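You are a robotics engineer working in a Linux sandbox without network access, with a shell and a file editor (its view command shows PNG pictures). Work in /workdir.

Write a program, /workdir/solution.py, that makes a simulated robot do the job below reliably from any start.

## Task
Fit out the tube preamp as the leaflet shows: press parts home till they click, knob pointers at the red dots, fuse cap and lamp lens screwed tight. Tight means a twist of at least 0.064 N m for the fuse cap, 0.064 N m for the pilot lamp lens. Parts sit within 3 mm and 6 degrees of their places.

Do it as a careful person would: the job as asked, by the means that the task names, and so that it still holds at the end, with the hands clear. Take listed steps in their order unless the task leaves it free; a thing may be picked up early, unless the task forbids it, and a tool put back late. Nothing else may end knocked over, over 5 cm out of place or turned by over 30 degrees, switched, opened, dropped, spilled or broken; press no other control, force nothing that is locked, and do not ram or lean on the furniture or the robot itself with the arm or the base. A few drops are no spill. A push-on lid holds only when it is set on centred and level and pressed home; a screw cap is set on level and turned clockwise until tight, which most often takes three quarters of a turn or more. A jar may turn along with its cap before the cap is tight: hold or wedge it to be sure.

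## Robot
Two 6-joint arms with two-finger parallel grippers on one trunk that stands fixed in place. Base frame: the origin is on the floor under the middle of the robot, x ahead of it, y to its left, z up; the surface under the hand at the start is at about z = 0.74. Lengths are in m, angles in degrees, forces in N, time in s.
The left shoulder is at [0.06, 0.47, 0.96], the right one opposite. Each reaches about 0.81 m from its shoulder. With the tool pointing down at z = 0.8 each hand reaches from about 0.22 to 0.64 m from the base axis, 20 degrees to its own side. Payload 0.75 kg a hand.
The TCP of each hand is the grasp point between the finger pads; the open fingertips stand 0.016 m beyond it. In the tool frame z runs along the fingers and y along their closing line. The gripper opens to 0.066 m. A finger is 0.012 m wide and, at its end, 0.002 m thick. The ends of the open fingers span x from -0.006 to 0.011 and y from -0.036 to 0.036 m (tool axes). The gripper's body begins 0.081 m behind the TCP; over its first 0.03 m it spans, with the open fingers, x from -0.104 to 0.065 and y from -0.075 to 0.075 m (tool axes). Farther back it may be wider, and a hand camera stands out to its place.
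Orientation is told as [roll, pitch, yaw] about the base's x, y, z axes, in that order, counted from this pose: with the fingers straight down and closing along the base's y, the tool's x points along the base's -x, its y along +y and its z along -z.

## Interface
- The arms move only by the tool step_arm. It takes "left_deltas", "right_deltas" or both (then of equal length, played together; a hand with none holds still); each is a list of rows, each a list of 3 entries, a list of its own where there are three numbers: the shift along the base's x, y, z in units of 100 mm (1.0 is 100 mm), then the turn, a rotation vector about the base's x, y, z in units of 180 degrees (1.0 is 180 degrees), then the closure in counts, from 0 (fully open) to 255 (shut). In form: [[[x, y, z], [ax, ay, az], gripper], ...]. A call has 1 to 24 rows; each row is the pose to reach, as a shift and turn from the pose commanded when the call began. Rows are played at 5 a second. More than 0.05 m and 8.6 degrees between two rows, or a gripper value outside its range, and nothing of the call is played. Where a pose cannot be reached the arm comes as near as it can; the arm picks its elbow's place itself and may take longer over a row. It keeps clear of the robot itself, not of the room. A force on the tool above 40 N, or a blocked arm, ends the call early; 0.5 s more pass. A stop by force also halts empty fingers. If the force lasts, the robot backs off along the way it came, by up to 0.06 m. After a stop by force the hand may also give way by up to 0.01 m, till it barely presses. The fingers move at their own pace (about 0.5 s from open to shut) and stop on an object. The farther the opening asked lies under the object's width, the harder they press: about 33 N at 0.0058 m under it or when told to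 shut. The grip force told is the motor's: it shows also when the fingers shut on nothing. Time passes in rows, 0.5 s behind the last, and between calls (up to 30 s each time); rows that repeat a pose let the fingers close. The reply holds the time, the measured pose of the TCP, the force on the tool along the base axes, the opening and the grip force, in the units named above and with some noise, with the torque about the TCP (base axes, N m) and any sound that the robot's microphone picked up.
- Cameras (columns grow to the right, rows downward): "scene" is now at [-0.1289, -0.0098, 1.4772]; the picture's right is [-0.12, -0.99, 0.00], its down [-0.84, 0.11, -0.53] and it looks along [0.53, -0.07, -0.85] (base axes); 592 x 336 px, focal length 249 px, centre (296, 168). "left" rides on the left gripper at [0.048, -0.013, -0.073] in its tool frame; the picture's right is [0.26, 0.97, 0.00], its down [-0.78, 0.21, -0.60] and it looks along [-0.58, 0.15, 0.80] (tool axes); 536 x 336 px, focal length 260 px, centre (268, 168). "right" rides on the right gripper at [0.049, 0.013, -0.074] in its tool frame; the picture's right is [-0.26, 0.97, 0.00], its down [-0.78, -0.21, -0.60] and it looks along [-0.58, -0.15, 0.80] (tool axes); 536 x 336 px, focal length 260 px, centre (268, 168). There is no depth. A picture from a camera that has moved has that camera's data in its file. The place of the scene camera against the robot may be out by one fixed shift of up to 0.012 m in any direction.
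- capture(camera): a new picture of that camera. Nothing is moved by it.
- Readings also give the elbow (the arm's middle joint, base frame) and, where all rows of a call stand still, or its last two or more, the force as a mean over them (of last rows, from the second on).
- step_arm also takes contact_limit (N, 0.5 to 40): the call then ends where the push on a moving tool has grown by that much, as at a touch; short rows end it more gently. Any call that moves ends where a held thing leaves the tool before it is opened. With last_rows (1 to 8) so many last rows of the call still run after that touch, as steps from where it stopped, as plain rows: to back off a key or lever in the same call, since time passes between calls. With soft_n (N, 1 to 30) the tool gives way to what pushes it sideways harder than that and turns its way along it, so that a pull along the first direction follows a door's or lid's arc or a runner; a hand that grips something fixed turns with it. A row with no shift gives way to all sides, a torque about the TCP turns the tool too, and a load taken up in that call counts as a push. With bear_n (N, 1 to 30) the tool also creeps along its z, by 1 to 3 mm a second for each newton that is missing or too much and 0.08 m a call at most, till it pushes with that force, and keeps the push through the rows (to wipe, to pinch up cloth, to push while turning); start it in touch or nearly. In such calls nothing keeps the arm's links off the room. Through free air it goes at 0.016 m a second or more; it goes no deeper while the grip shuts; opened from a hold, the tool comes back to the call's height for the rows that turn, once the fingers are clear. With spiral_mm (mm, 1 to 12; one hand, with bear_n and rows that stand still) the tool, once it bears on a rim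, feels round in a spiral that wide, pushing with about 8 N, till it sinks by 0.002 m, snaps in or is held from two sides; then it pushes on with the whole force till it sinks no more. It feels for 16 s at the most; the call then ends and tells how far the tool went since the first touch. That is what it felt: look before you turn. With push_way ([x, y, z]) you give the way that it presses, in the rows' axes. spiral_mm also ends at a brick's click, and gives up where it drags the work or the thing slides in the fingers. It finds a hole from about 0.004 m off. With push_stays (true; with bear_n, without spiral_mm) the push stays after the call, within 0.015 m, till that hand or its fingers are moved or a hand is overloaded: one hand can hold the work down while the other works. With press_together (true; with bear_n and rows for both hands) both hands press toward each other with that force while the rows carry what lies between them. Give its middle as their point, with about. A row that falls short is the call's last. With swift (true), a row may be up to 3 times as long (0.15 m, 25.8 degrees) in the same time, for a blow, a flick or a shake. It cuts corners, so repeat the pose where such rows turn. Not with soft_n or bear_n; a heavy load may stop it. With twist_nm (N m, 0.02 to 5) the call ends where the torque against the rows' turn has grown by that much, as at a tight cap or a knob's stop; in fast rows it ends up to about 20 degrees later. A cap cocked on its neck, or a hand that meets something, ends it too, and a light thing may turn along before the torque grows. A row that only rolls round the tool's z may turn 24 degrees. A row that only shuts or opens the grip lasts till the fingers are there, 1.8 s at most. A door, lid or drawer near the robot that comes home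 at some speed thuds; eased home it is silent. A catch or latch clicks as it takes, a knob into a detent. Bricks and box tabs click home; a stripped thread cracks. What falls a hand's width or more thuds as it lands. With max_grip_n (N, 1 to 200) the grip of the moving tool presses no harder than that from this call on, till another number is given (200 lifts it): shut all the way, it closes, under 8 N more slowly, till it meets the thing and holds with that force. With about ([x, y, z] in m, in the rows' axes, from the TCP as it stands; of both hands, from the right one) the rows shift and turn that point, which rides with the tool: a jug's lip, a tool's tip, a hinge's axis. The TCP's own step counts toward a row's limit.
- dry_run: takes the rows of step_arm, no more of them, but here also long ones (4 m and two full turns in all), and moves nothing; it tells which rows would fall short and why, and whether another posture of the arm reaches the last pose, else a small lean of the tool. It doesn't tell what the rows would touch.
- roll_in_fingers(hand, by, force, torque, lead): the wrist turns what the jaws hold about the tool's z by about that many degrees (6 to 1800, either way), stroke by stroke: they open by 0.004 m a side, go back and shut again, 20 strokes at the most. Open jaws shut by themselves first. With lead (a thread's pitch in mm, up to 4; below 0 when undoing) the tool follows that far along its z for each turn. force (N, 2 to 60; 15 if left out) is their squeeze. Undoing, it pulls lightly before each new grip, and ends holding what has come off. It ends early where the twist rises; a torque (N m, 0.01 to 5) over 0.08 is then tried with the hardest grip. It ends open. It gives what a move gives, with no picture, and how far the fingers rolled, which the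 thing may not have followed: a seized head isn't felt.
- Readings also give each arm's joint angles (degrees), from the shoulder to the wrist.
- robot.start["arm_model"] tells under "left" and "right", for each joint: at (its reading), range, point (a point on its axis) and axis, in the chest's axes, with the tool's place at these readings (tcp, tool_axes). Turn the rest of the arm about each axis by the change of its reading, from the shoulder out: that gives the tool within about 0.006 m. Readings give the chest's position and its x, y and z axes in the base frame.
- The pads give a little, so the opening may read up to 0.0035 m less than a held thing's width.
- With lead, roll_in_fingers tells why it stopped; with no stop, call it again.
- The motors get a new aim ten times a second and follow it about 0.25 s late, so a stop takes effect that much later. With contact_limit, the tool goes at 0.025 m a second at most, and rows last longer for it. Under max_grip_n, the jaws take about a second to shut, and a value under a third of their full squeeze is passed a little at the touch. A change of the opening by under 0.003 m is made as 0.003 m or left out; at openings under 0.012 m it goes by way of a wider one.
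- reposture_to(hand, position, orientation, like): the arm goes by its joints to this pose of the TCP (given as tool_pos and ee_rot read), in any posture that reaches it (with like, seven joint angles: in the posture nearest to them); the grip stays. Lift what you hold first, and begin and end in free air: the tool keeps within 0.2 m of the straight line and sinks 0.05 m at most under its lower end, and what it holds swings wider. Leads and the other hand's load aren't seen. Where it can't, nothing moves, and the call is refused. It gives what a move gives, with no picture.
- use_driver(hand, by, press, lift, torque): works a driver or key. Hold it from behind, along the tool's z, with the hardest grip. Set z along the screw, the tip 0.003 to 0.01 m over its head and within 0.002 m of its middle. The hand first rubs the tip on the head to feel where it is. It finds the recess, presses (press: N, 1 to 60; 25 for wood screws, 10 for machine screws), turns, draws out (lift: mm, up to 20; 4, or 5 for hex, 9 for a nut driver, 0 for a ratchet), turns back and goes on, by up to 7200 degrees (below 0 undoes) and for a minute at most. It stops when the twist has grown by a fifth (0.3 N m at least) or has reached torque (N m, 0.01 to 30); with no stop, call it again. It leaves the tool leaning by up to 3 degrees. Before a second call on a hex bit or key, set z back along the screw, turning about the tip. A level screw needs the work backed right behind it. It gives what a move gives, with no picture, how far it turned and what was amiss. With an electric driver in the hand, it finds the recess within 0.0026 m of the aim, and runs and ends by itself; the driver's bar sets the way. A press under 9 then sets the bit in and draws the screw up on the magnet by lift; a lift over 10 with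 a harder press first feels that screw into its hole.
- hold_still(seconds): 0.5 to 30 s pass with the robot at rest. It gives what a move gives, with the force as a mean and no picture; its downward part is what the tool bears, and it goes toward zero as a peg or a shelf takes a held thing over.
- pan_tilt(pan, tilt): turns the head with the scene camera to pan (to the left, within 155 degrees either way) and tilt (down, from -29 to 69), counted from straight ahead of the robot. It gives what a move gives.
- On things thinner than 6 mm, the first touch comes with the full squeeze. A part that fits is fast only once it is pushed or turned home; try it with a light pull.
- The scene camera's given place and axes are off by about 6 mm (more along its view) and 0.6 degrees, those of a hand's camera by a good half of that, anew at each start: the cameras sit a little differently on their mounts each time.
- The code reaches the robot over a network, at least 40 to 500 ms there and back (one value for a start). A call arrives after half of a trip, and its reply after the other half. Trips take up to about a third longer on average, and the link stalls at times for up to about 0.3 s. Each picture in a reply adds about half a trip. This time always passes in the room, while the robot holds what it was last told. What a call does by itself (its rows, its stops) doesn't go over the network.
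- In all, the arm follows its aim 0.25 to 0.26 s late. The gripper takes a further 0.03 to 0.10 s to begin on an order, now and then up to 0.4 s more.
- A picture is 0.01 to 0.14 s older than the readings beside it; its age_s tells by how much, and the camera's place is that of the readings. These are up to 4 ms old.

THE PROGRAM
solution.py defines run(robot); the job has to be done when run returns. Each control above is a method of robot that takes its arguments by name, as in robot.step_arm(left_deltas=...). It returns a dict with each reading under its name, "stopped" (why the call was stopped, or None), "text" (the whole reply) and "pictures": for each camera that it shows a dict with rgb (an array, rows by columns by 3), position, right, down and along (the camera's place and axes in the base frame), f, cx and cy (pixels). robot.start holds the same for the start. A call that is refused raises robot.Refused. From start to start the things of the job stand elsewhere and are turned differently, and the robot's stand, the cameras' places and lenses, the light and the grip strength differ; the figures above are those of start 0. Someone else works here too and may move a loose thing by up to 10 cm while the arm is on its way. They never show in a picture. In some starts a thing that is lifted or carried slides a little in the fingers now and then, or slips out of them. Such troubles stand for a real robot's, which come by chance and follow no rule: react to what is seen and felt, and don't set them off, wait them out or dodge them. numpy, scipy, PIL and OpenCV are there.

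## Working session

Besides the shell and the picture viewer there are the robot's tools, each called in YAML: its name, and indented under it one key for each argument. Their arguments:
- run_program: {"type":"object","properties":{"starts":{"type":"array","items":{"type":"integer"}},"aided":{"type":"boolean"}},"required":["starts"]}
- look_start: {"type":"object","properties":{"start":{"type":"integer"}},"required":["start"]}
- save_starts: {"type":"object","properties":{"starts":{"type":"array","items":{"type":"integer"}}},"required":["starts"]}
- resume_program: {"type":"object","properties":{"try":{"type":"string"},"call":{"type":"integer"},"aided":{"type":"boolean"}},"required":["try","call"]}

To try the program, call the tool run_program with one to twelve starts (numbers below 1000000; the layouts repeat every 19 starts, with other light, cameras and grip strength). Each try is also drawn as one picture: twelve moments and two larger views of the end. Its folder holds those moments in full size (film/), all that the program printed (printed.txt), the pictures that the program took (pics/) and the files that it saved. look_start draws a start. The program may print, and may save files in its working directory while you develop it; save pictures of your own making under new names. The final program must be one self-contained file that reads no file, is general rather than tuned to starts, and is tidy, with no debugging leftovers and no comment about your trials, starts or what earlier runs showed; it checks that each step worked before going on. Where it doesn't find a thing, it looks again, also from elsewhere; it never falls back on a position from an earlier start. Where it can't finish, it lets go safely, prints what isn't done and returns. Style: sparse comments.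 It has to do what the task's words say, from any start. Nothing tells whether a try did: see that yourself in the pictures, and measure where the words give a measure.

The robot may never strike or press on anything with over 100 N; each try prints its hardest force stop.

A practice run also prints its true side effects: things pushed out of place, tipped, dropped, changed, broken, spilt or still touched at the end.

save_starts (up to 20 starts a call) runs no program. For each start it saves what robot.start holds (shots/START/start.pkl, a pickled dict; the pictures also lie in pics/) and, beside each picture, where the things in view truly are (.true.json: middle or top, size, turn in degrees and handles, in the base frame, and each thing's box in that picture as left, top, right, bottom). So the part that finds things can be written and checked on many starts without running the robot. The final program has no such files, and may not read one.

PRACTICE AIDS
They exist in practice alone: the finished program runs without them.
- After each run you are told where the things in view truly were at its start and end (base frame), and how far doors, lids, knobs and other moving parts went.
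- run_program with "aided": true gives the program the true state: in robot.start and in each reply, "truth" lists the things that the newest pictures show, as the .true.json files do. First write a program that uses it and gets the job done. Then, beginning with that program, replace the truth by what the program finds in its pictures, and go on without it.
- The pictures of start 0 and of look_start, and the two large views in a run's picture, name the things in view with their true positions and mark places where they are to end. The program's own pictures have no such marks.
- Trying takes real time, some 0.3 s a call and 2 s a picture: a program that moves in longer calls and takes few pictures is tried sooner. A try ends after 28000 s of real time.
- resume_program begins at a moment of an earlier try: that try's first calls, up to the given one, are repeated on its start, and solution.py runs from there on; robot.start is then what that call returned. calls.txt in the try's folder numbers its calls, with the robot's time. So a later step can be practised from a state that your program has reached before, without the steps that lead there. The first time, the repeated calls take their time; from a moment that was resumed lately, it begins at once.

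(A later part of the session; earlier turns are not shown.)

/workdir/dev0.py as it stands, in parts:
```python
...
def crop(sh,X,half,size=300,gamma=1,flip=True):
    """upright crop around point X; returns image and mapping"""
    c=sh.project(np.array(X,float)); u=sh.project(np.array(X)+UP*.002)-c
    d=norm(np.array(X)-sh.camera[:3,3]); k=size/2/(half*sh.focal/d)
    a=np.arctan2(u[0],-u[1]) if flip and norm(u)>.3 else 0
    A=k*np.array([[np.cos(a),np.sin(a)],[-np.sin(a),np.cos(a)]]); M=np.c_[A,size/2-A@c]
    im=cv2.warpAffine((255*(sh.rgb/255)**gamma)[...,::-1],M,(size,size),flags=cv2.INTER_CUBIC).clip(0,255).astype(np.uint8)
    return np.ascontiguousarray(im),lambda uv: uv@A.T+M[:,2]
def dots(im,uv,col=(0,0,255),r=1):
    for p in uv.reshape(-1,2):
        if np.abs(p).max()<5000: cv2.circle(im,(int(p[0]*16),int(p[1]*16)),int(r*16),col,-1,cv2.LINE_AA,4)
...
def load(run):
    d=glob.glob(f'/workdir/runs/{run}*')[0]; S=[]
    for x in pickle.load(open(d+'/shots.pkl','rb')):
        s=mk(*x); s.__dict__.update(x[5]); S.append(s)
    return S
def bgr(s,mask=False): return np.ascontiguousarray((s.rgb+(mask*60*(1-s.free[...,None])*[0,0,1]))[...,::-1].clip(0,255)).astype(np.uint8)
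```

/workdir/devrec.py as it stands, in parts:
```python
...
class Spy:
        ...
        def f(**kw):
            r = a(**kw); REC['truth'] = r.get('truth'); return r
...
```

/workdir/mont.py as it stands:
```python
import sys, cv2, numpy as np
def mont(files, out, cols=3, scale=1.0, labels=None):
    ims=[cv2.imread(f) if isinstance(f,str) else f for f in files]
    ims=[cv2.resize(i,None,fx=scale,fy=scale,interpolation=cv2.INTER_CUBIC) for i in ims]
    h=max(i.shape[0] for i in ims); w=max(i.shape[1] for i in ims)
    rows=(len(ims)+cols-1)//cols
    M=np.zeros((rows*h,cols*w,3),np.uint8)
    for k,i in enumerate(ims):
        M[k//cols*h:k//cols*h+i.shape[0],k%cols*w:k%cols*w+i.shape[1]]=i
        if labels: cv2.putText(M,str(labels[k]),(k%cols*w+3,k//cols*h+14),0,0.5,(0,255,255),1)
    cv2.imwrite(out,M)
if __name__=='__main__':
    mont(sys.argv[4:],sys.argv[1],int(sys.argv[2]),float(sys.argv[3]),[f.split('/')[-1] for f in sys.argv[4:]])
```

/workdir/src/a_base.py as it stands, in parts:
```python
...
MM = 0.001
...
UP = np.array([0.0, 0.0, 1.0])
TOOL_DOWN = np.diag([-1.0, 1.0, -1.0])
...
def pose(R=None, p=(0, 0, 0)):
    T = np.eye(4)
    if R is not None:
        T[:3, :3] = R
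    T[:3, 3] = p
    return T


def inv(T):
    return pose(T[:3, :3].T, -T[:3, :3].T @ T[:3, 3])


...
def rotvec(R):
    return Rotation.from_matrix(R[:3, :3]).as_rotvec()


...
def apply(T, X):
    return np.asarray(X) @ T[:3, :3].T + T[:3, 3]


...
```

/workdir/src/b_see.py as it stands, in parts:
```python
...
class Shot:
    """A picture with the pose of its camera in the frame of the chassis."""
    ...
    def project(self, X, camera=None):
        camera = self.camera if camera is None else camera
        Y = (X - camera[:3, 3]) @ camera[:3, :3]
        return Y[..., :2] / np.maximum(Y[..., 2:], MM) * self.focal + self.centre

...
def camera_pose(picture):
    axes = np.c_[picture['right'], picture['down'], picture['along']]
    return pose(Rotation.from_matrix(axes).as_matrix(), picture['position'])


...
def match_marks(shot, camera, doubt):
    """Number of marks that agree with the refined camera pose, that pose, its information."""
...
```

run_program:
  starts: [2,5]
  aided: true

```text
start 2: the program ran to its end; ended at 300 s after 246 calls; force stops 0; side effects: none; picture: runs/009_start2/film.png
truly, at the start (base frame, m): preamp chassis middle [0.529, 0.05, 0.808], turned -90.0 degrees; small vacuum tube middle [0.489, 0.35, 0.788], turned -90.0 degrees; tube shield middle [0.679, -0.165, 0.783], turned -90.0 degrees; small vacuum tube middle [0.489, 0.285, 0.788], turned -90.0 degrees; tube shield middle [0.679, -0.225, 0.783], turned -90.0 degrees; small vacuum tube middle [0.549, 0.35, 0.788], turned -90.0 degrees; tube shield middle [0.617, -0.165, 0.783], turned -90.0 degrees; small vacuum tube middle [0.549, 0.285, 0.788], turned -90.0 degrees; tube shield middle [0.617, -0.225, 0.783], turned -90.0 degrees;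 input transformer middle [0.619, 0.355, 0.788], turned -90.0 degrees; input transformer middle [0.619, 0.28, 0.788], turned -90.0 degrees; large rectifier tube middle [0.682, 0.318, 0.8], turned -90.0 degrees; gain knob middle [0.544, -0.165, 0.761], turned -90.0 degrees; level knob middle [0.544, -0.225, 0.761], turned -90.0 degrees; gain knob middle [0.479, -0.165, 0.761], turned -90.0 degrees; level knob middle [0.479, -0.225, 0.761], turned -90.0 degrees
truly, at the end (base frame, m): preamp chassis middle [0.529, 0.05, 0.808], turned -90.0 degrees; ceramic fuse middle [0.479, -0.285, 0.768], turned -90.0 degrees; small vacuum tube middle [0.489, 0.35, 0.788], turned -90.0 degrees; tube shield middle [0.679, -0.165, 0.783], turned -90.0 degrees; small vacuum tube middle [0.489, 0.285, 0.788], turned -90.0 degrees; tube shield middle [0.679, -0.225, 0.783], turned -90.0 degrees; small vacuum tube middle [0.549, 0.35, 0.788], turned -90.0 degrees; tube shield middle [0.531, 0.028, 0.835], turned -115.0 degrees; tube shield middle [0.662, -0.257, 0.765], turned -156.0 degrees; input transformer middle [0.619, 0.355, 0.788], turned -90.0 degrees; input transformer middle [0.585, 0.103, 0.836], turned -92.0 degrees; large rectifier tube middle [0.591, 0.028, 0.844], turned -90.0 degrees; gain knob middle [0.544, -0.165, 0.761], turned -90.0 degrees; level knob middle [0.544, -0.225, 0.761], turned -90.0 degrees; gain knob middle [0.479, -0.165, 0.761], turned -90.0 degrees; level knob middle [0.479, -0.225, 0.761], turned -90.0 degrees
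0.4  0.6] F[-14.5  -7.4   5.4] T[ 0.2 -3.5 -1.1] w45.0
d[1.4 3.5 5.7] r[ 0.  -0.9  0.5] F[-11.6  -4.5   9. ] T[-4.4  3.3  0.4] w45.0
d[-1.7  4.6  2. ] r[-0.2 -0.3  0.8] F[ 4.4  7.  12.9] T[-8.9 -4.4 -1. ] w44.3
shut d[-1.7 -2.  -4.2] r[ 0.7  1.3 -1.7] F[-5.8  0.7  9.1] T[ 1.8 -4.8 -0.2] w25.1
lift d[  0.7 -13.8 -14.8] r[ 0.5  2.3 -3.3] F[13.6  8.  -5.1] T[ 2.2 -3.2 -1.1] w25.1
truth ['tube shield [  84.1 -235.1   96.7] yaw -3 tilt 1']
foot [-20.5 -41.7 109.7] ['tube shield [-29.1 -51.4 142.7] yaw 9 tilt 15']
h 12 d[-0.8  0.9  0.4] r[-0.3 -0.3 -0.1] F[-6.2 -7.6  1.7] T[-2.5  3.1 -0.7] w25.1
h 8 d[-0.3  1.1 -0.3] r[ 0.3 -0.  -0.1] F[6.3 7.5 3.4] T[-3.5  1.8 -0.9] w25.1
h 5 d[-0.1 -0.7 -3. ] r[-0.1  0.   0.4] F[8.8 8.8 3.2] T[-2.5  2.4 -0.4] w25.1
h 3 d[ 0.8 -0.7  1.9] r[-0.1  0.  -0.1] F[-18.6 -20.   -2.4] T[ 3.1 -1.8  0.5] w25.1
h 2 d[1.3 0.3 1.6] r[ 0.3 -0.1 -0.1] F[6.6 7.1 3.8] T[-2.9  1.5 -0.2] w25.1
settled d[-0.3  0.  -0.3] r[-0.1 -0.2 -0.3] F[10.7 10.5 -4.3] T[-2.1  2.6  0. ] w25.1
truth ['tube shield [ -1.7 -27.8  95.7] yaw -2 tilt 2']
z 60 d[-1.1  1.7 62.1] r[ 0.2 -0.2  0.2] F[12.9 14.6 -2.4] T[-3.1  1.9 -0.9] w25.1
z 50 d[-0.2  2.9 58.4] r[ 0.8 -0.7  0.3] F[18.6 20.3  1.2] T[-2.2  2.9 -0.2] w25.1
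z 40 d[ 0.4  4.  54.9] r[ 1.2 -1.   0.4] F[ 9.9 11.3  1.7] T[-2.2  3.1 -0.2] w25.1
z 30 d[ 1.4  5.1 51.5] r[ 1.7 -1.5  0.4] F[10.7 12.6  5.5] T[-3.   3.5 -0.8] w25.1
z 20 d[ 3.7  6.1 50.2] r[ 2.3 -2.3  0.5] F[13.1 14.1  8.3] T[-3.   2.9 -0.1] w25.1
z 10 d[ 5.2  7.1 49.2] r[ 2.7 -2.9  0.7] F[ 6.9  7.1 11. ] T[-3.5  2.9  0.1] w25.1
z 0 d[ 7.7  8.2 47.4] r[ 3.3 -3.6  0.7] F[ 6.6  6.7 13.5] T[-3.3  2.2  0. ] w25.1
truth ['preamp chassis [-1.3 -3.8  6.7] yaw -1 tilt 0', 'small vacuum tube [  0.3 -25.8  30.7] yaw -4 tilt 0']
push 8 d[ 5.9  4.7 35.3] r[ 2.4 -2.5  0.6] F[12.4 13.8  0. ] T[-2.5  1.7 -0.5] w25.1
push 16 d[ 0.5  0.2 17.7] r[ 0.9 -0.6  0.4] F[-8.5 -8.8  1.5] T[ 3.1 -3.1  0.3] w24.8
push 24 d[-4.5 -3.9  1.6] r[-0.3  1.1  0.3] F[13.  13.7 13.6] T[-0.4  0.2 -0.1] w24.2
truth ['preamp chassis [-1.3 -3.8  6.7] yaw -1 tilt 0', 'tube shield [ -5.7 -30.7  36.7] yaw -18 tilt 13', 'small vacuum tube [ -3.7 -29.8  32.7] yaw -9 tilt 13']
relaxed d[-4.4 -3.8 -0.6] r[-0.2  1.1  0.5] F[ 3.8  3.3 -4.5] T[ 2.6 -1.6  0.2] w24.2
open d[-4.8 -4.2 -0.5] r[-0.3  1.1  0.4] F[ 7.2  8.6 -4.2] T[ 2.7 -1.4  0.2] w39.1
truth ['preamp chassis [-1.3 -3.8  6.7] yaw -1 tilt 0', 'tube shield [  0.3 -25.8  33.7] yaw -26 tilt 0', 'small vacuum tube [  0.3 -25.8  31.7] yaw -19 tilt 0']

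start 5: the program ran to its end; ended at 365 s after 256 calls; force stops 0; side effects: none; picture: runs/009_start5/film.png
truly, at the start (base frame, m): preamp chassis middle [0.529, 0.05, 0.808], turned -90.0 degrees; small vacuum tube middle [0.489, 0.35, 0.788], turned -90.0 degrees; tube shield middle [0.679, -0.165, 0.783], turned -90.0 degrees; small vacuum tube middle [0.489, 0.285, 0.788], turned -90.0 degrees; tube shield middle [0.679, -0.225, 0.783], turned -90.0 degrees; small vacuum tube middle [0.549, 0.35, 0.788], turned -90.0 degrees; tube shield middle [0.617, -0.165, 0.783], turned -90.0 degrees; small vacuum tube middle [0.549, 0.285, 0.788], turned -90.0 degrees; tube shield middle [0.617, -0.225, 0.783], turned -90.0 degrees; input transformer middle [0.619, 0.355, 0.788], turned -90.0 degrees; input transformer middle [0.619, 0.28, 0.788], turned -90.0 degrees; large rectifier tube middle [0.682, 0.318, 0.8], turned -90.0 degrees; gain knob middle [0.544, -0.165, 0.761], turned -90.0 degrees; level knob middle [0.544, -0.225, 0.761], turned -90.0 degrees; gain knob middle [0.479, -0.165, 0.761], turned -90.0 degrees; level knob middle [0.479, -0.225, 0.761], turned -90.0 degrees
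truly, at the end (base frame, m): preamp chassis middle [0.529, 0.05, 0.808], turned -90.0 degrees; ceramic fuse middle [0.471, -0.081, 0.818], turned -98.0 degrees; small vacuum tube middle [0.489, 0.35, 0.788], turned -90.0 degrees; tube shield middle [0.679, -0.165, 0.783], turned -90.0 degrees; small vacuum tube middle [0.489, 0.285, 0.788], turned -90.0 degrees; tube shield middle [0.679, -0.225, 0.783], turned -90.0 degrees; tube shield middle [0.617, -0.165, 0.783], turned -90.0 degrees; small vacuum tube middle [0.549, 0.285, 0.788], turned -90.0 degrees; tube shield middle [0.617, -0.225, 0.783], turned -90.0 degrees; input transformer middle [0.619, 0.355, 0.788], turned -90.0 degrees; input transformer middle [0.619, 0.28, 0.788], turned -90.0 degrees; large rectifier tube middle [0.682, 0.318, 0.8], turned -90.0 degrees; gain knob middle [0.544, -0.165, 0.761], turned -90.0 degrees; level knob middle [0.544, -0.225, 0.761], turned -90.0 degrees; gain knob middle [0.479, -0.165, 0.761], turned -90.0 degrees; level knob middle [0.467, 0.02, 0.815], turned -73.0 degrees
 0']
   [278 right cap:rolled] the jaws are shut, and hold nothing | 
rolled d[ 6.1  6.6 25.8] r[   2.2    1.1 -128.1] F[-1.6 -0.5 -0.6] T[ 0.4 -2.   0.2] w0.0
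truth ['ceramic fuse [ -57.1 -136.7   16. ] yaw -9 tilt 0']
open d[ 6.1  6.6 25.9] r[   2.2    1.1 -128.1] F[-2.9 -2.9 -0.7] T[ 0.7 -2.9 -0.2] w35.0
truth ['ceramic fuse [ -57.1 -136.7   16. ] yaw -9 tilt 0']
tilt 6 heading 32.189080890949306
===== lens
truth []
d[-1.   0.4  1. ] r[-0.1  0.4 -0. ] F[-21.3  -6.1   3.3] T[-1.2  1.5  0.1] w39.9
d[-0.1  0.7 -1.1] r[ 0.  -0.1  0.6] F[7.8 3.5 1.9] T[-1.6  1.9  0. ] w39.9
d[1.2 0.8 0.3] r[-0.2 -0.5  0.1] F[10.3  2.6  0.1] T[ 1.2 -0.8  0.1] w39.9
shut d[ 0.   0.7 -0.5] r[-0.1 -0.2  0.1] F[10.9  3.4  0.4] T[-1.1  1.   0.2] w0.0
lift d[-2.2 -0.4 -1.3] r[-0.1  0.5 -0.4] F[15.5  5.  -6.8] T[-0.5 -2.4  0.4] w0.0
truth []
foot [-20.5 -41.2 112.2] []
h 12 d[-0.6  0.5 -3.8] r[ 0.4  0.  -0.2] F[6.8 7.9 2.8] T[-1.1  2.1 -0.3] w0.0
h 8 d[-1.2 -1.1  0.2] r[-0.2  0.3  0.2] F[-15.1 -16.5  -1.5] T[ 2.4 -0.9 -0.5] w0.0
h 5 d[2.1 1.1 2.9] r[-0.  -0.3 -0. ] F[-14.8 -15.9  -0.3] T[ 0.6 -0.1  0.4] w0.0
h 3 d[ 0.1  0.4 -3.1] r[-0.1  0.  -0.2] F[14.8 16.  -1.3] T[-2.5  1.2  0.2] w0.0
h 2 d[-2.   0.2 -2.8] r[0.  0.4 0.3] F[11.3 12.2 -5.4] T[ 1.2 -2.1  0.1] w0.0
settled d[1.5 1.3 3.1] r[ 0.4 -0.4  0.2] F[-2.3 -2.4  2.3] T[-0.4  1.3 -0.4] w0.0
truth []
z 14 d[ 0.9 -1.2 11.2] r[-0.1 -0.4  0. ] F[5.3 5.2 3.7] T[-1.6  1.9 -0.3] w0.0
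z 11 d[ 1.3 -0.6  9.3] r[ 0.1 -0.5  0. ] F[2.2 3.2 4.3] T[-1.8  1.4 -0.5] w0.0
z 8 d[ 1.  -1.1  5.5] r[-0.  -0.5  0.1] F[4.  4.3 4.3] T[-1.6  1.9 -0.1] w0.0
z 5 d[ 0.7 -1.4  2.2] r[-0.2 -0.3  0.1] F[-4.1 -3.7  3.3] T[-1.9  1.9 -0.2] w0.0
z 2 d[ 1.5 -0.5  1.2] r[ 0.1 -0.6  0.1] F[-0.3  0.1  7.2] T[-1.7  2.4 -0.1] w0.0
truth []
push 5 d[ 1.6 -0.6  1.2] r[ 0.3 -0.7  0.1] F[11.6 12.4 13.7] T[-2.2  2.8 -0.3] w0.0
truth []
relaxed d[ 1.5 -0.5  1.1] r[ 0.3 -0.7  0.1] F[12.5 14.1  4.6] T[-1.9  1.3  0. ] w0.0
   [350 right lens:pushed] the jaws are shut, and hold nothing | 
rolled d[ 1.5 -0.5  1.2] r[ 0.3 -0.7  0.1] F[12.1 12.3  3.8] T[-2.   2.1 -0.1] w0.0
truth []
   [352 right lens:rolled] the jaws are shut, and hold nothing | 
rolled d[ 1.5 -0.5  1.2] r[ 0.3 -0.7  0.1] F[ 9.7 10.9  2.7] T[-2.   1.5 -0.6] w0.0
truth []
   [355 right lens:rolled] the jaws are shut, and hold nothing | 
rolled d[ 1.5 -0.6  1.2] r[ 0.4 -0.8  0.1] F[8.5 8.8 2.6] T[-2.   1.7 -0.3] w0.0
truth []
open d[ 1.2 -1.   0.2] r[ 0.3 -0.7  0.1] F[10.2 11.4  1.3] T[-2.2  1.3 -0.5] w34.0
truth []
```

```bash
cd /workdir; sed 's/ T\[[^]]*\]//; s/  */ /g' runs/009_start2/printed.txt | head -105 | cut -c1-210
```

```text
chassis [530.3 53.8 801.3] [0. 0. 0.9] misfit 0.7557928926985276 64.1
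6 [-1.9 -0.3 0.4 3.7 1. 4.4] [ 0.7 -1.3 2. -0.3 -0. -0.1]
6 [ 0.7 0. -0. -0.4 -2.3 0.7] [ 1.5 -1.1 -0.7 0.2 -0.1 -0.1]
mode 4580
tilt 33 heading -27.211160324067507
===== rect
truth ['large rectifier tube [155.8 261.8 -1.3] yaw -1 tilt 0']
d[-0.3 2. 2.1] r[0.1 0. 0. ] F[-15.2 3.8 3.5] w52.1
d[ 0.8 -0.6 1.4] r[-0.2 -0.3 0.4] F[-10.4 2.7 4.7] w52.1
d[ 0.2 -1. 0.9] r[-0. 0.1 -0.1] F[ 4.2 -0.8 -8.3] w52.1
shut d[ 1. -0.8 2.9] r[ 0.1 -0.1 -0.1] F[ 9.9 -2. -0.6] w28.2
lift d[1. 0.5 1.3] r[ 0.1 -0.5 -0.2] F[ 9.5 -2.1 -7.8] w28.2
truth ['large rectifier tube [154.8 261.9 75.7] yaw -1 tilt 1']
foot [-22.1 -17.8 102.6] ['large rectifier tube [-29.5 -15.4 145.7] yaw -19 tilt 13']
h 12 d[ 0. -0.2 0.6] r[-0.2 0.3 0.2] F[-3.9 2.9 2.7] w28.2
h 8 d[1.9 0.6 1.8] r[ 0. -0.3 0.2] F[ 1.6 -1. 4.1] w28.2
h 5 d[-0.8 1.2 -6.5] r[ 0.2 0.3 -0.1] F[ 6.9 -6.5 1.3] w28.2
h 3 d[ 0.3 -0.1 3.8] r[ 0. 0. -0.1] F[-10.9 11.3 -0.3] w28.2
h 2 d[ 0.3 -0.9 1.2] r[-0.2 -0.2 0.1] F[ 1.8 -2.1 3.7] w28.2
settled d[-0.1 -0.8 2.5] r[-0.2 0.1 -0.2] F[ 6.9 -6.2 1.8] w28.2
truth ['large rectifier tube [ 60.3 -28.7 55.7] yaw -1 tilt 0']
z 8 d[-0.7 -1. 7.1] r[-0.2 0.1 -0.1] F[ 8.4 -7.2 1.7] w28.2
z 5 d[-0.6 -0.8 4.5] r[-0.2 0. -0.2] F[ 8. -8. 1.8] w28.2
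z 2 d[-0.6 -0.1 2.1] r[-0.2 0. -0.1] F[ 1.2 -0.2 1.6] w28.2
z -1 d[-0.1 -0. 1.6] r[-0.2 -0.2 -0.1] F[-1.2 2.4 2.1] w28.2
truth ['large rectifier tube [ 60.3 -27.7 45.7] yaw -1 tilt 0']
push 8 d[-1.1 0.7 -1. ] r[-0.2 0. 0. ] F[-5.5 6.8 4.8] w28.2
push 16 d[-0.2 0.7 -2.2] r[-0.7 -0.1 -0. ] F[ 16.8 -14.4 16.7] w28.2
push 24 d[ 0.1 0.4 -3. ] r[-1. 0.2 0.2] F[ 13.4 -12.9 28.5] w28.2
truth ['large rectifier tube [ 60.3 -26.7 42.7] yaw -1 tilt 0']
relaxed d[-0.2 0.4 -2.8] r[-0.9 0.2 0.1] F[ 10.6 -10.7 5.4] w28.2
open d[-0.2 0.3 -2.7] r[-0.9 0.2 0.1] F[ 7.3 -6.1 -0.1] w46.2
truth ['large rectifier tube [ 60.3 -26.7 42.7] yaw -1 tilt 0']
tilt 18 heading -27.323042817705954
===== xfmr
truth ['input transformer [ 92.2 224.8 -13.3] yaw 0 tilt 0']
d[-0.6 0.6 1.6] r[0.1 0.1 0.2] F[-13.1 5.1 3.2] w56.1
d[ 0.2 -2.6 0.6] r[-0.5 0. -0.3] F[-13.5 3.7 2. ] w56.1
d[0.8 1.2 0.2] r[0. 0.1 0.1] F[ 1.8 0.7 -5.5] w56.1
shut d[ 1.1 -0.7 0.8] r[-0. -0.1 0. ] F[ 3.2 -1.7 -0.1] w34.7
lift d[-1.1 0.1 -2.1] r[ 0.2 0.1 -0.1] F[ 3.3 -1.5 -9.9] w34.7
truth ['input transformer [ 92.2 224.8 65.7] yaw 0 tilt 0']
foot [-15.3 -24.1 111.1] ['input transformer [-26.6 -18.4 139.7] yaw -21 tilt 28']
h 12 d[ 1. 0.3 -2.6] r[ 0. 0.3 -0. ] F[ 3.3 -2.4 2.9] w34.7
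h 8 d[ 0.9 1.2 -5.8] r[0.2 0. 0.2] F[ 26.3 -20.1 -4.3] w34.7
h 5 d[-2. 0.9 -0.8] r[ 0.2 0.5 -0. ] F[ 3.1 -2.4 -6.8] w34.7
h 3 d[ 1.1 -0.5 3.1] r[-0. -0.5 -0.1] F[ 5.5 -4.3 -3.6] w34.7
h 2 d[-0.3 -1.4 1.1] r[-0.3 -0.2 0. ] F[ 7.1 -6.1 -1.2] w34.7
settled d[ 0.4 -0.2 5.5] r[ 0. -0. -0.1] F[-19.7 14.8 -1.5] w34.7
truth ['input transformer [62.4 44.2 46.7] yaw -1 tilt 0']
z 8 d[ 1.6 -0.2 11. ] r[-0.2 -0.2 -0.1] F[ 2.1 -2.6 1.7] w34.7
z 5 d[ 1.4 -0.1 8.1] r[-0.2 -0.2 -0. ] F[ 2.3 -2.1 2.8] w34.7
z 2 d[ 1.7 -0. 5.7] r[-0.1 -0.2 -0. ] F[-11.1 8.3 3.1] w34.7
z -1 d[ 2.5 -0.7 5.4] r[-0.3 -0.4 0. ] F[-7.2 5.5 4.9] w34.7
truth ['input transformer [64.4 44.2 37.7] yaw -1 tilt 1']
push 8 d[ 2.9 -1.1 5.6] r[-0.4 -0.4 0.1] F[-12.8 9.9 9.4] w34.7
push 16 d[ 3. -1. 5.3] r[-0.5 -0.6 0.1] F[12.1 -8.4 22.7] w34.7
push 24 d[-2.9 1.7 -8.9] r[ 0.5 1.3 -0. ] F[ 0.6 -0.2 23.6] w35.0
truth ['input transformer [55.5 48.4 34.7] yaw -3 tilt 19']
relaxed d[-3.2 1.7 -8.5] r[ 0.4 1.3 -0. ] F[ 16.7 -13.8 4.7] w34.7
open d[-2.4 1.3 -7.1] r[ 0. 1.2 -0.1] F[-4.4 3.6 -2.3] w49.9
truth ['input transformer [55.5 48.4 34.7] yaw -3 tilt 19']
tilt 18 heading -32.505922769738476
===== tube
truth ['small vacuum tube [ 22.3 230.9 -13.3] yaw -1 tilt 0']
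d[-1.1 0.8 2.8] r[0.1 0.4 0.1] F[-9.5 4.3 4.3] w40.9
d[ 0.4 -0.3 -0.4] r[ 0.1 -0.1 -0.1] F[-5.8 2.9 3.9] w40.9
d[ 0.4 -0.3 -0.4] r[ 0.1 -0.1 -0.1] F[-5.8 2.9 3.9] w40.9
shut d[ 0.2 -0.3 -1.1] r[ 0.1 -0.1 -0.4] F[-8.5 3.3 2.9] w19.2
lift d[-0.2 -0.6 -1.1] r[ 0.1 0.1 -0.4] F[ 4.5 -1.7 -8.4] w19.2
truth ['small vacuum tube [ 22.3 231.9 63.7] yaw -2 tilt 0']
foot [-20.9 -20.5 104.5] ['small vacuum tube [-32.5 -15.3 131.7] yaw -19 tilt 27']
h 12 d[-0. -0.2 -1.2] r[-0.2 -0. 0.2] F[ 2.6 -3.5 2.6] w19.2
h 8 d[-0. 0.5 0.3] r[ 0. -0.1 -0. ] F[-1.6 1.5 2.6] w19.2
h 5 d[ 0.5 -0.1 0.4] r[ 0.1 -0. -0.1] F[-17.1 17.9 0.3] w19.2
h 3 d[ 0.2 -0.4 1.3] r[-0. 0.2 -0.1] F[-10.7 11.4 1.4] w19.2
h 2 d[-0.6 -0.4 -0.9] r[-0. 0.2 -0.1] F[-2.5 2.7 -0.4] w19.2
settled d[-1.1 0.5 -2.9] r[ 0.2 0.1 -0.1] F[ 20.7 -21.6 -3.1] w19.2
truth ['preamp chassis [-1.3 -3.8 6.7] yaw -1 tilt 0', 'small vacuum tube [ -0.6 -24.8 37.7] yaw -4 tilt 0']
z 8 d[-0.9 0.5 8. ] r[ 0.1 0.1 -0.1] F[-1.7 3.3 -5.4] w19.2
z 5 d[-0.1 -0.1 9.8] r[-0.1 -0. -0.1] F[-2.6 2.7 -2.2] w19.2
z 2 d[ 0.3 -0.7 10.2] r[-0.2 -0.2 -0.1] F[-2.6 1.3 -0.1] w19.2
z -1 d[ 1.7 -2. 9.9] r[-0.7 -0.7 -0.2] F[ 7.7 -8.3 0.4] w19.2
truth ['preamp chassis [-1.3 -3.8 6.7] yaw -1 tilt 0', 'small vacuum tube [ 1.3 -27.8 41.7] yaw -4 tilt 1']
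push 8 d[-0.3 0.4 4.9] r[-0.2 -0.1 -0.1] F[ 9.4 -10.8 2.3] w19.2
push 16 d[-1. 1. 0.4] r[-0.4 0.2 -0. ] F[ 3.6 -1.5 3.7] w19.2
push 24 d[-0.5 1. -0.7] r[-0.7 0.2 0. ] F[ 3.8 -3. 16.3] w19.2
truth ['preamp chassis [-1.3 -3.8 6.7] yaw -1 tilt 0', 'small vacuum tube [ -0.6 -24.8 30.7] yaw -4 tilt 3']
relaxed d[-0.5 0.9 -0.6] r[-0.7 0.2 0. ] F[-1.6 1.2 -6. ] w19.2
open d[-1. 1.3 -0.5] r[-0.6 0.3 -0. ] F[ 0.6 -0.9 -4.7] w35.3
truth ['preamp chassis [-1.3 -3.8 6.7] yaw -1 tilt 0', 'small vacuum tube [ 0.3 -25.8 30.7] yaw -4 tilt 0']
tilt 33 heading 36.93522023442499
===== shield
truth ['tube shield [ 83.4 -220.1 -18.3] yaw -1 tilt 0']
d[-1.2 2.5 6.8] r[ 0. -0.4 0.6] F[-14.5 -7.4 5.4] w45.0
d[1.4 3.5 5.7] r[ 0. -0.9 0.5] F[-11.6 -4.5 9. ] w45.0
d[-1.7 4.6 2. ] r[-0.2 -0.3 0.8] F[ 4.4 7. 12.9] w44.3
shut d[-1.7 -2. -4.2] r[ 0.7 1.3 -1.7] F[-5.8 0.7 9.1] w25.1
lift d[ 0.7 -13.8 -14.8] r[ 0.5 2.3 -3.3] F[13.6 8. -5.1] w25.1
truth ['tube shield [ 84.1 -235.1 96.7] yaw -3 tilt 1']
foot [-20.5 -41.7 109.7] ['tube shield [-29.1 -51.4 142.7] yaw 9 tilt 15']
h 12 d[-0.8 0.9 0.4] r[-0.3 -0.3 -0.1] F[-6.2 -7.6 1.7] w25.1
h 8 d[-0.3 1.1 -0.3] r[ 0.3 -0. -0.1] F[6.3 7.5 3.4] w25.1
h 5 d[-0.1 -0.7 -3. ] r[-0.1 0. 0.4] F[8.8 8.8 3.2] w25.1
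h 3 d[ 0.8 -0.7 1.9] r[-0.1 0. -0.1] F[-18.6 -20. -2.4] w25.1
```

View /workdir/runs/009_start2/film.png

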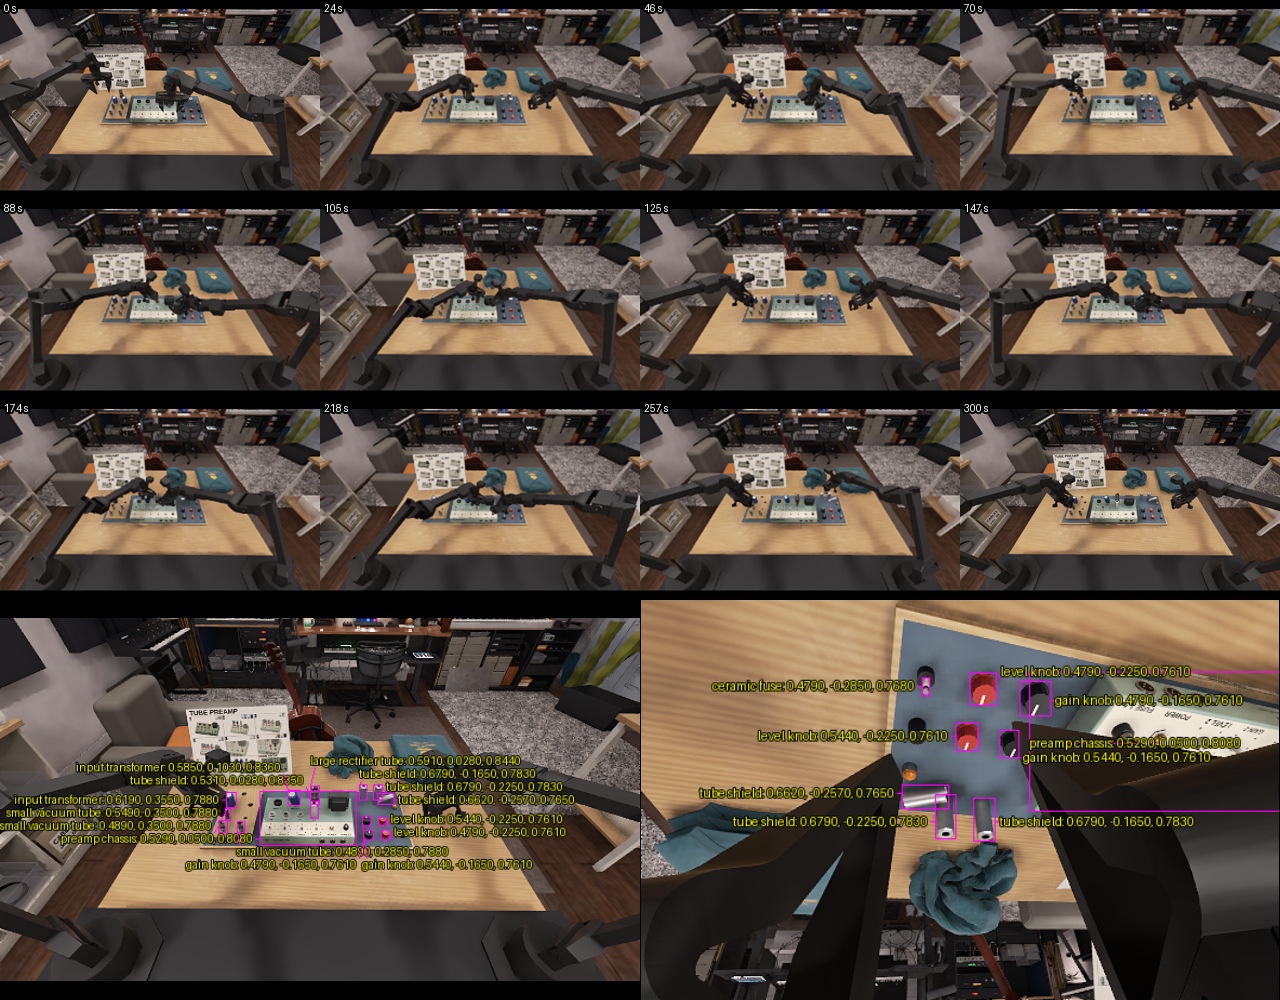

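```bash
cd /workdir; sed 's/ T\[[^]]*\]//; s/  */ /g' runs/009_start5/printed.txt | grep -v '^h \|^d\[' | head -75 | cut -c1-230; grep -v "capture\|step_arm$" runs/009_start5/calls.txt | head -20
```

```text
chassis [525.8 56.6 802. ] [0. 0. 1.] misfit 0.7962525134960725 67.5
6 [-1.1 0.1 -0.2 0.7 3.3 -2.6] [-2.4 -1.5 4.2 0.2 -0.1 0. ]
5 [ 0.8 0.4 -0.8 0.5 -0.3 -3.4] [-1.3 0.6 -2.6 -0.4 -0.2 -0.2]
mode 4087
tilt 15 heading 39.84633848772206
===== knob
truth []
shut d[-2.1 -0.8 -2. ] r[-0.1 0.4 0.2] F[2.7 1.6 0.4] w25.0
lift d[ 1.2 -0.7 1.9] r[-0.1 -0.1 -0.2] F[-1.2 -0.3 -9.8] w25.0
truth []
foot [-23. -44.2 105.4] ['level knob [-23.7 -53.3 115. ] yaw 24 tilt 30']
settled d[-0.1 -0.9 1. ] r[-0.1 0.1 -0.2] F[18.5 23.9 -4. ] w24.8
truth ['level knob [-58.4 -35.7 28. ] yaw 14 tilt 1']
z 12 d[ 0.9 0.5 14.6] r[ 0.3 -0.2 -0.2] F[-1.5 -1.8 -3.7] w24.8
z 9 d[ 1.8 0.9 15. ] r[ 0.5 -0.4 -0.1] F[ 7.8 8.7 -0.9] w24.8
z 6 d[ 2.3 1.5 14.6] r[ 0.7 -0.6 -0.2] F[14.3 17.2 0.4] w24.8
z 3 d[ 2.7 2.1 15. ] r[ 0.9 -0.7 -0.1] F[5.3 6.4 0.9] w24.8
truth ['level knob [-56.3 -32.7 28. ] yaw 14 tilt 1']
push 8 d[ 0.2 -0.5 8.6] r[ 0.3 -0.2 -0.1] F[ 4.9 6.1 -2.2] w24.8
push 16 d[-0.5 -1.5 5.1] r[ 0. -0. -0.1] F[ -8.1 -10.1 5.2] w24.8
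push 24 d[-0.9 -2. -0.9] r[-0.2 0.2 -0.3] F[ 8.7 10.5 13.5] w25.0
truth ['level knob [-59.4 -36.7 13. ] yaw 16 tilt 0']
relaxed d[-0.9 -1.5 -0.9] r[ 0. -0. -0.4] F[11.7 12.9 -1.1] w25.0
open d[-2. -1.5 -2.1] r[-0. 0.1 -0.4] F[16. 19.9 -1.1] w39.9
truth ['level knob [-59.4 -35.7 13. ] yaw 16 tilt 0']
tilt 0 heading 33.17558984769116
===== fuse
truth ['ceramic fuse [ -52.5 -340.8 -34. ] yaw -1 tilt 0']
shut d[-1.4 0. 0.9] r[-0.3 -0.1 -0.1] F[6.9 4. 0.8] w5.3
lift d[-0.6 0.7 0.6] r[-0. 0.1 -0.1] F[ 1. -0.8 -8. ] w5.3
truth ['ceramic fuse [ -51.5 -340.8 58. ] yaw -1 tilt 0']
foot [-11.2 -29.2 111.7] ['ceramic fuse [-17.5 -44.4 124. ] yaw 21 tilt 45']
settled d[-0. 0.2 -2. ] r[ 0. -0. 0.] F[17.6 16.3 -1.7] w5.3
truth ['ceramic fuse [ -58.1 -137.7 36. ] yaw -2 tilt 1']
z 20 d[-0.7 -0.6 21.5] r[-0.1 -0. 0. ] F[19.6 18.1 -0.4] w5.3
z 10 d[-1. -0.8 17.4] r[ 0.2 -0.3 0. ] F[ 4.1 3.1 -1.4] w5.3
z 0 d[-0.3 -0.2 14.5] r[ 0.5 -0.5 -0. ] F[6.4 5.8 2.3] w5.3
truth ['ceramic fuse [ -57.1 -136.7 29. ] yaw -2 tilt 3']
push 4 d[-1.5 -1.6 11.8] r[ 0.2 -0.3 -0. ] F[16.1 15.9 -0.4] w5.3
push 8 d[-3.1 -2.7 10.9] r[ 0. 0.1 -0.1] F[-5.7 -5.6 -1.7] w5.4
truth ['ceramic fuse [ -59.1 -137.7 26. ] yaw -8 tilt 11']
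relaxed d[-3. -2.8 11.8] r[ 0. 0.1 -0.1] F[14.4 11.8 1.1] w5.4
open d[-2.8 -3.2 11.9] r[ 0. -0. -0.1] F[ 4.7 3.8 -3.1] w19.4
truth ['ceramic fuse [ -57.1 -136.7 16. ] yaw -9 tilt 0']
tilt 0 heading 31.760584085966443
===== cap
truth []
shut d[-0.3 -0.5 -0.6] r[ 0. 0.2 -0.2] F[15.7 6.7 -0.4] w20.1
lift d[ 0.7 -0.1 2. ] r[ 0.1 -0.3 0. ] F[ 2.3 1.4 -7.9] w20.1
truth []
foot [-20.2 -39.1 109.3] ['fuse cap [-24.7 -52.2 120. ] yaw 23 tilt 46']
settled d[-1.6 -0.8 0.7] r[-0.4 0.2 0.2] F[ 1.7 0.5 -7.4] w20.1
truth ['ceramic fuse [ -57.1 -136.7 16. ] yaw -9 tilt 0']
z 28 d[-0.7 0.8 17.5] r[ 0.1 -0.1 -0.1] F[ 1.2 1.1 -3.9] w20.1
z 25 d[ 0.7 2.3 19.7] r[ 0.5 -0.4 -0.1] F[-3. -2.2 -2.3] w20.1
z 22 d[ 1.9 3.2 20. ] r[ 0.8 -0.7 -0.1] F[ 4.2 5.2 -0.8] w20.1
z 19 d[ 3.1 4.3 20.1] r[ 1.1 -1.1 -0.2] F[11.6 11.5 2.6] w20.1
z 16 d[ 3.6 4.6 19.1] r[ 1.3 -1.2 -0.2] F[10.1 9.3 2.2] w20.1
z 13 d[ 3.7 4.7 17.4] r[ 1.4 -1.3 -0.2] F[7.3 7.7 2.9] w20.1
truth ['ceramic fuse [ -57.1 -136.7 16. ] yaw -9 tilt 0']
push 5 d[ 3.4 4.7 17.9] r[ 1.3 -1.2 -0.6] F[-8.2 -8.6 -4.3] w20.1
truth ['ceramic fuse [ -57.1 -136.7 16. ] yaw -9 tilt 0']
relaxed d[ 4.2 6.2 20.7] r[ 1.6 -1.5 -0.7] F[-1.5 -2.2 -2.5] w20.1
 [273 right cap:pushed] the grip shut on nothing | 
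rolled d[ 6.1 6.6 25.7] r[ 2.2 1.1 -128.1] F[-2.2 -1.7 -1.2] w0.0
truth ['ceramic fuse [ -57.1 -136.7 16. ] yaw -9 tilt 0']
 [275 right cap:rolled] the jaws are shut, and hold nothing | 
rolled d[ 6.1 6.6 25.8] r[ 2.2 1.1 -128.1] F[-1.6 -1.5 0.1] w0.0
truth ['ceramic fuse [ -57.1 -136.7 16. ] yaw -9 tilt 0']
 [278 right cap:rolled] the jaws are shut, and hold nothing | 
rolled d[ 6.1 6.6 25.8] r[ 2.2 1.1 -128.1] F[-1.6 -0.5 -0.6] w0.0
truth ['ceramic fuse [ -57.1 -136.7 16. ] yaw -9 tilt 0']
open d[ 6.1 6.6 25.9] r[ 2.2 1.1 -128.1] F[-2.9 -2.9 -0.7] w35.0
truth ['ceramic fuse [ -57.1 -136.7 16. ] yaw -9 tilt 0']
tilt 6 heading 32.189080890949306
1 1.6 s reposture_to
2 3.7 s reposture_to
85 133.9 s reposture_to
137 198.7 s reposture_to
185 272.9 s roll_in_fingers
187 275.4 s roll_in_fingers
189 277.9 s roll_in_fingers
197 290.8 s reposture_to
244 349.6 s roll_in_fingers
246 352.1 s roll_in_fingers
248 354.7 s roll_in_fingers
256 365.0 s reposture_to
```

```bash
cd /workdir; cat > t2.py <<'E'
from dev0 import *
ims=[];lab=[]
for r,names in (('009_start2',('rect','xfmr','tube','shield')),('009_start5',('knob','fuse','cap'))):
    S=load(r)
    for n in names:
        s=[s for s in S if s.tag==n+':show'][0]; w=[s for s in S if s.tag==n+':show'][1]
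        X=apply(w.tool,[0,0,.012]); ims.append(crop(s,X-UP*.012*(r[-1]=='2'),.05 if r[-1]=='2' else .03,380,.8)[0]); lab.append(n)
mont(ims,'v/a.png',4,1,lab)
E
python3 t2.py
```

```text
(no output)
```

View /workdir/v/a.png

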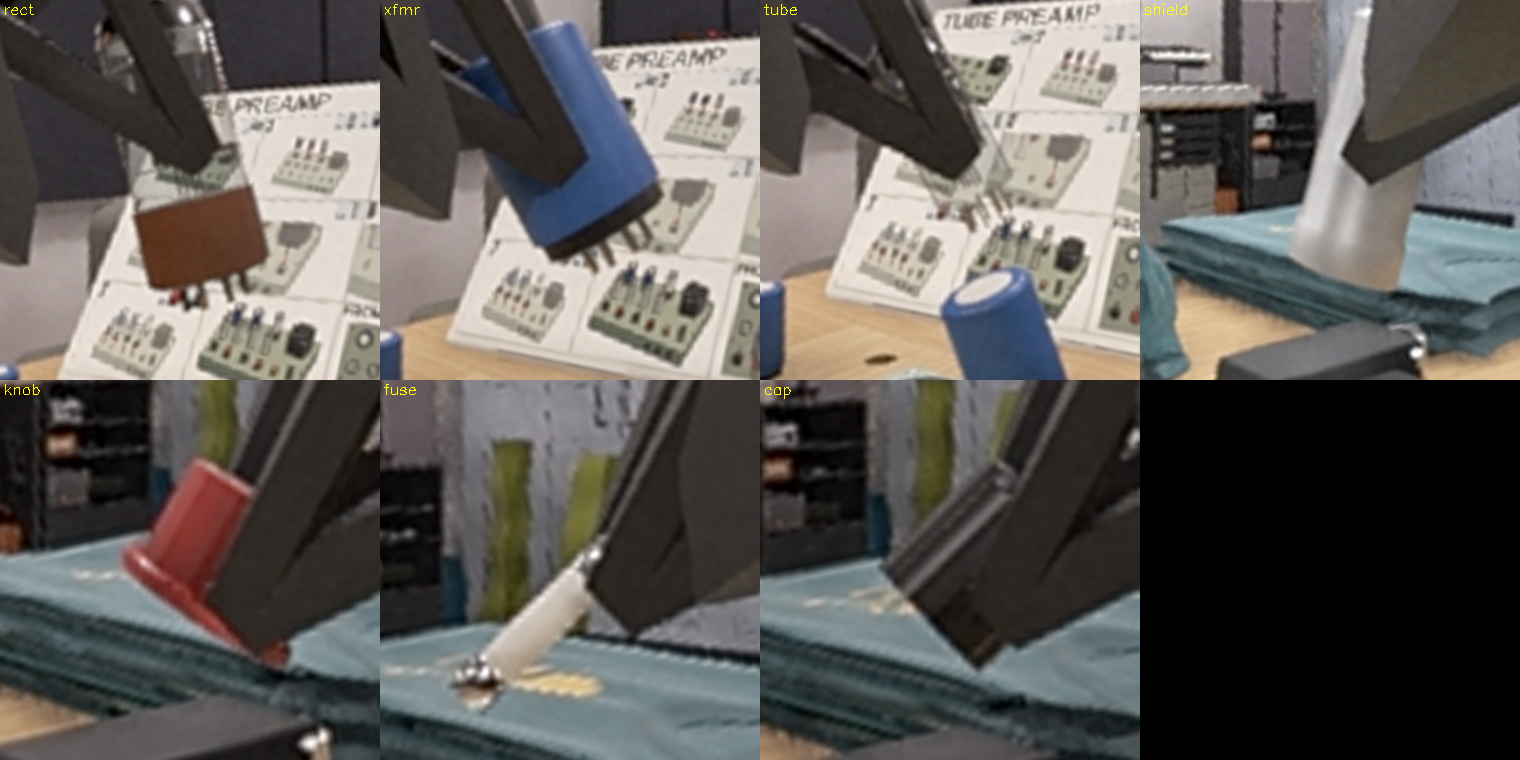

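```bash
cd /workdir; cat > t2.py <<'E'
from dev0 import *
ims=[];lab=[]
for r,names in (('009_start2',('tube','shield')),('009_start5',('fuse','lens'))):
    S=load(r)
    for n in names:
        s,w=[s for s in S if s.tag==n+':show']
        n_,s.camera,_=match_marks(s,s.camera,(.001,.005))
        X=apply(w.tool,[0,0,-.01]); im,f=crop(s,X,.04,380,.7)
        y=w.width/2*np.sign((inv(w.tool)@s.camera)[1,3])
        dots(im,f(s.project(apply(w.tool,[[0,y,z*MM] for z in range(-40,17,4)]+[[x*MM,y,.016] for x in(-6,6,11)]))),r=1.5)
        ims.append(im); lab.append(n+' %d'%n_)
S=load('009_start5')
for t in ('fuse:at','fuse:shut','lens:pre','cap:hover'):
    s=[s for s in S if s.tag==t][0]; im,f=crop(s,apply(s.tool,[0,0,.01 if 'pre' not in t else .05]),.04 if 'pre' not in t else .12,380,.7,False)
    for y in (-1,1): dots(im,f(s.project(apply(s.tool,[[0,y*s.width/2,z*MM] for z in range(-20,17,4)]+[[x*MM,y*s.width/2,.016] for x in(-6,6,11)]))),r=1.5)
    ims.append(im); lab.append(t)
mont(ims,'v/a.png',4,1,lab)
print([(t['name'],t['centre'],t['size'],t['tilt']) for s in S if s.tag in('lens:pre','lens:after') for t in s.truth if 'lens' in t['name'] or 'cap' in t['name']])
print({(t['name'],tuple(t['size'])) for s in S for t in s.truth or []})
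E
python3 t2.py
```

```text
[]
{('input transformer', (0.036, 0.036, 0.059)), ('fuse cap', (0.021, 0.021, 0.024)), ('level knob', (0.028, 0.028, 0.019)), ('preamp chassis', (0.32, 0.19, 0.112)), ('small vacuum tube', (0.021, 0.021, 0.058)), ('gain knob', (0.032, 0.032, 0.019)), ('ceramic fuse', (0.006, 0.006, 0.032)), ('tube preamp work board', (0.74, 0.3, 0.026)), ('large rectifier tube', (0.032, 0.032, 0.082)), ('pilot lamp lens', (0.02, 0.02, 0.021)), ('tube shield', (0.026, 0.025, 0.063))}
```

View /workdir/v/a.png

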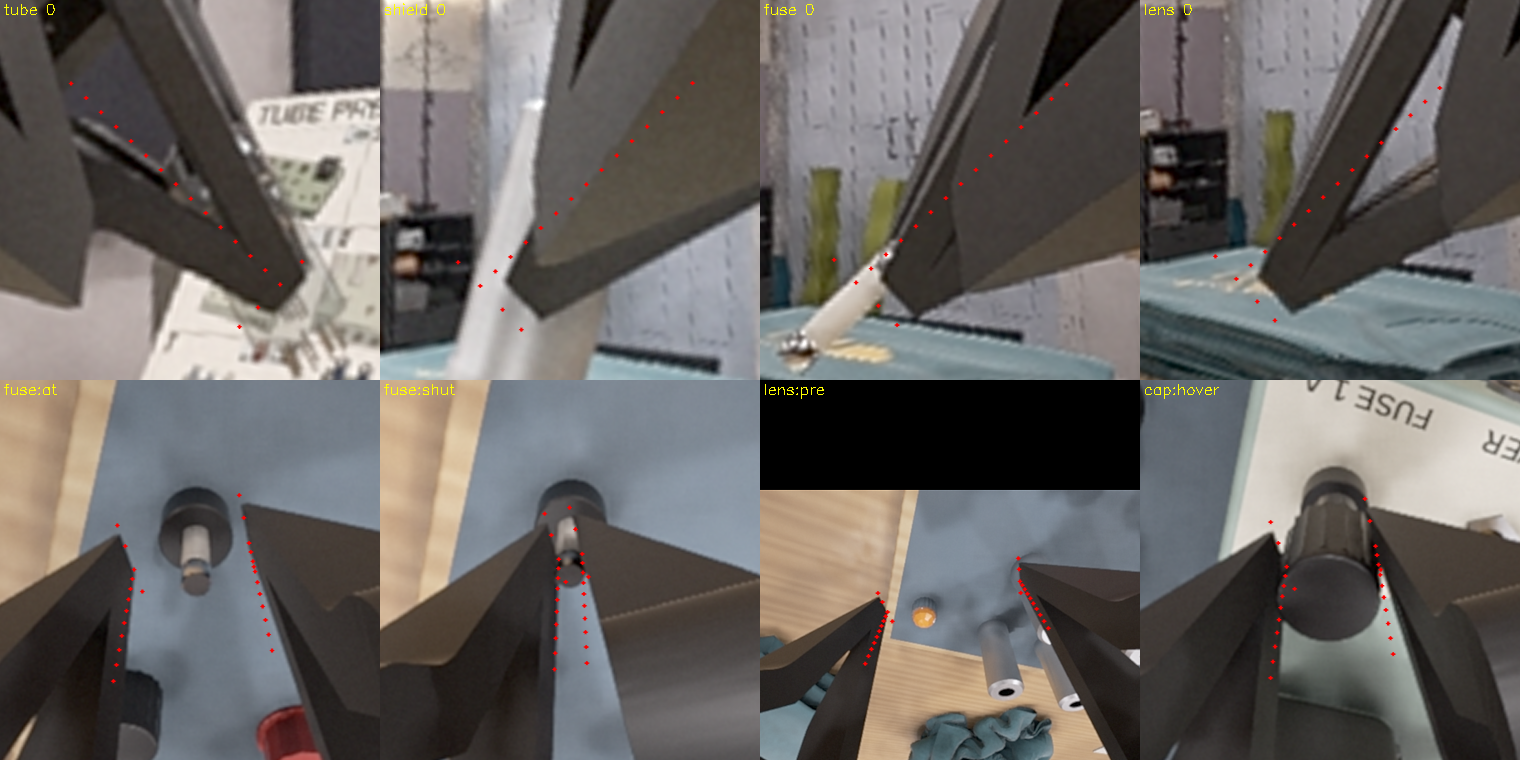

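```bash
cd /workdir; cat > fg.py <<'E'
from dev0 import *
D={'left':[],'right':[]}
for k in range(19):
    st=pickle.load(open(f'shots/{k}/start.pkl','rb'))
    for side in D:
        p=st['pictures'][side]; T=pose(Rotation.from_euler('xyz',st[side+'_ee_rot'],degrees=True).as_matrix()@TOOL_DOWN,st[side+'_tool_pos'])
        D[side].append(Shot(p,inv(T)@camera_pose(p)))
if __name__=='__main__':
    ims=[]
    for side in D:
        print(side,np.mean([s.camera[:3,3] for s in D[side]],0)*1000,np.std([s.camera[:3,3] for s in D[side]],0)*1000,np.std([rotvec(s.camera) for s in D[side]],0)*57,np.ptp([s.focal for s in D[side]]))
        m=np.mean([(s.rgb.max(2)<75) for s in D[side]],0); im=cv2.cvtColor((m*255).astype(np.uint8),8)
        ims.append(im); ims.append(bgr(D[side][3]))
    mont(ims,'v/a.png',2,1.3)
E
python3 fg.py
```

```text
left [ 48.37 -12.88 -74.25] [0.58 0.42 0.43] [0.07 0.05 0.05] 0.0
right [ 48.34  12.78 -74.19] [0.79 0.63 0.14] [0.07 0.06 0.05] 0.0
```

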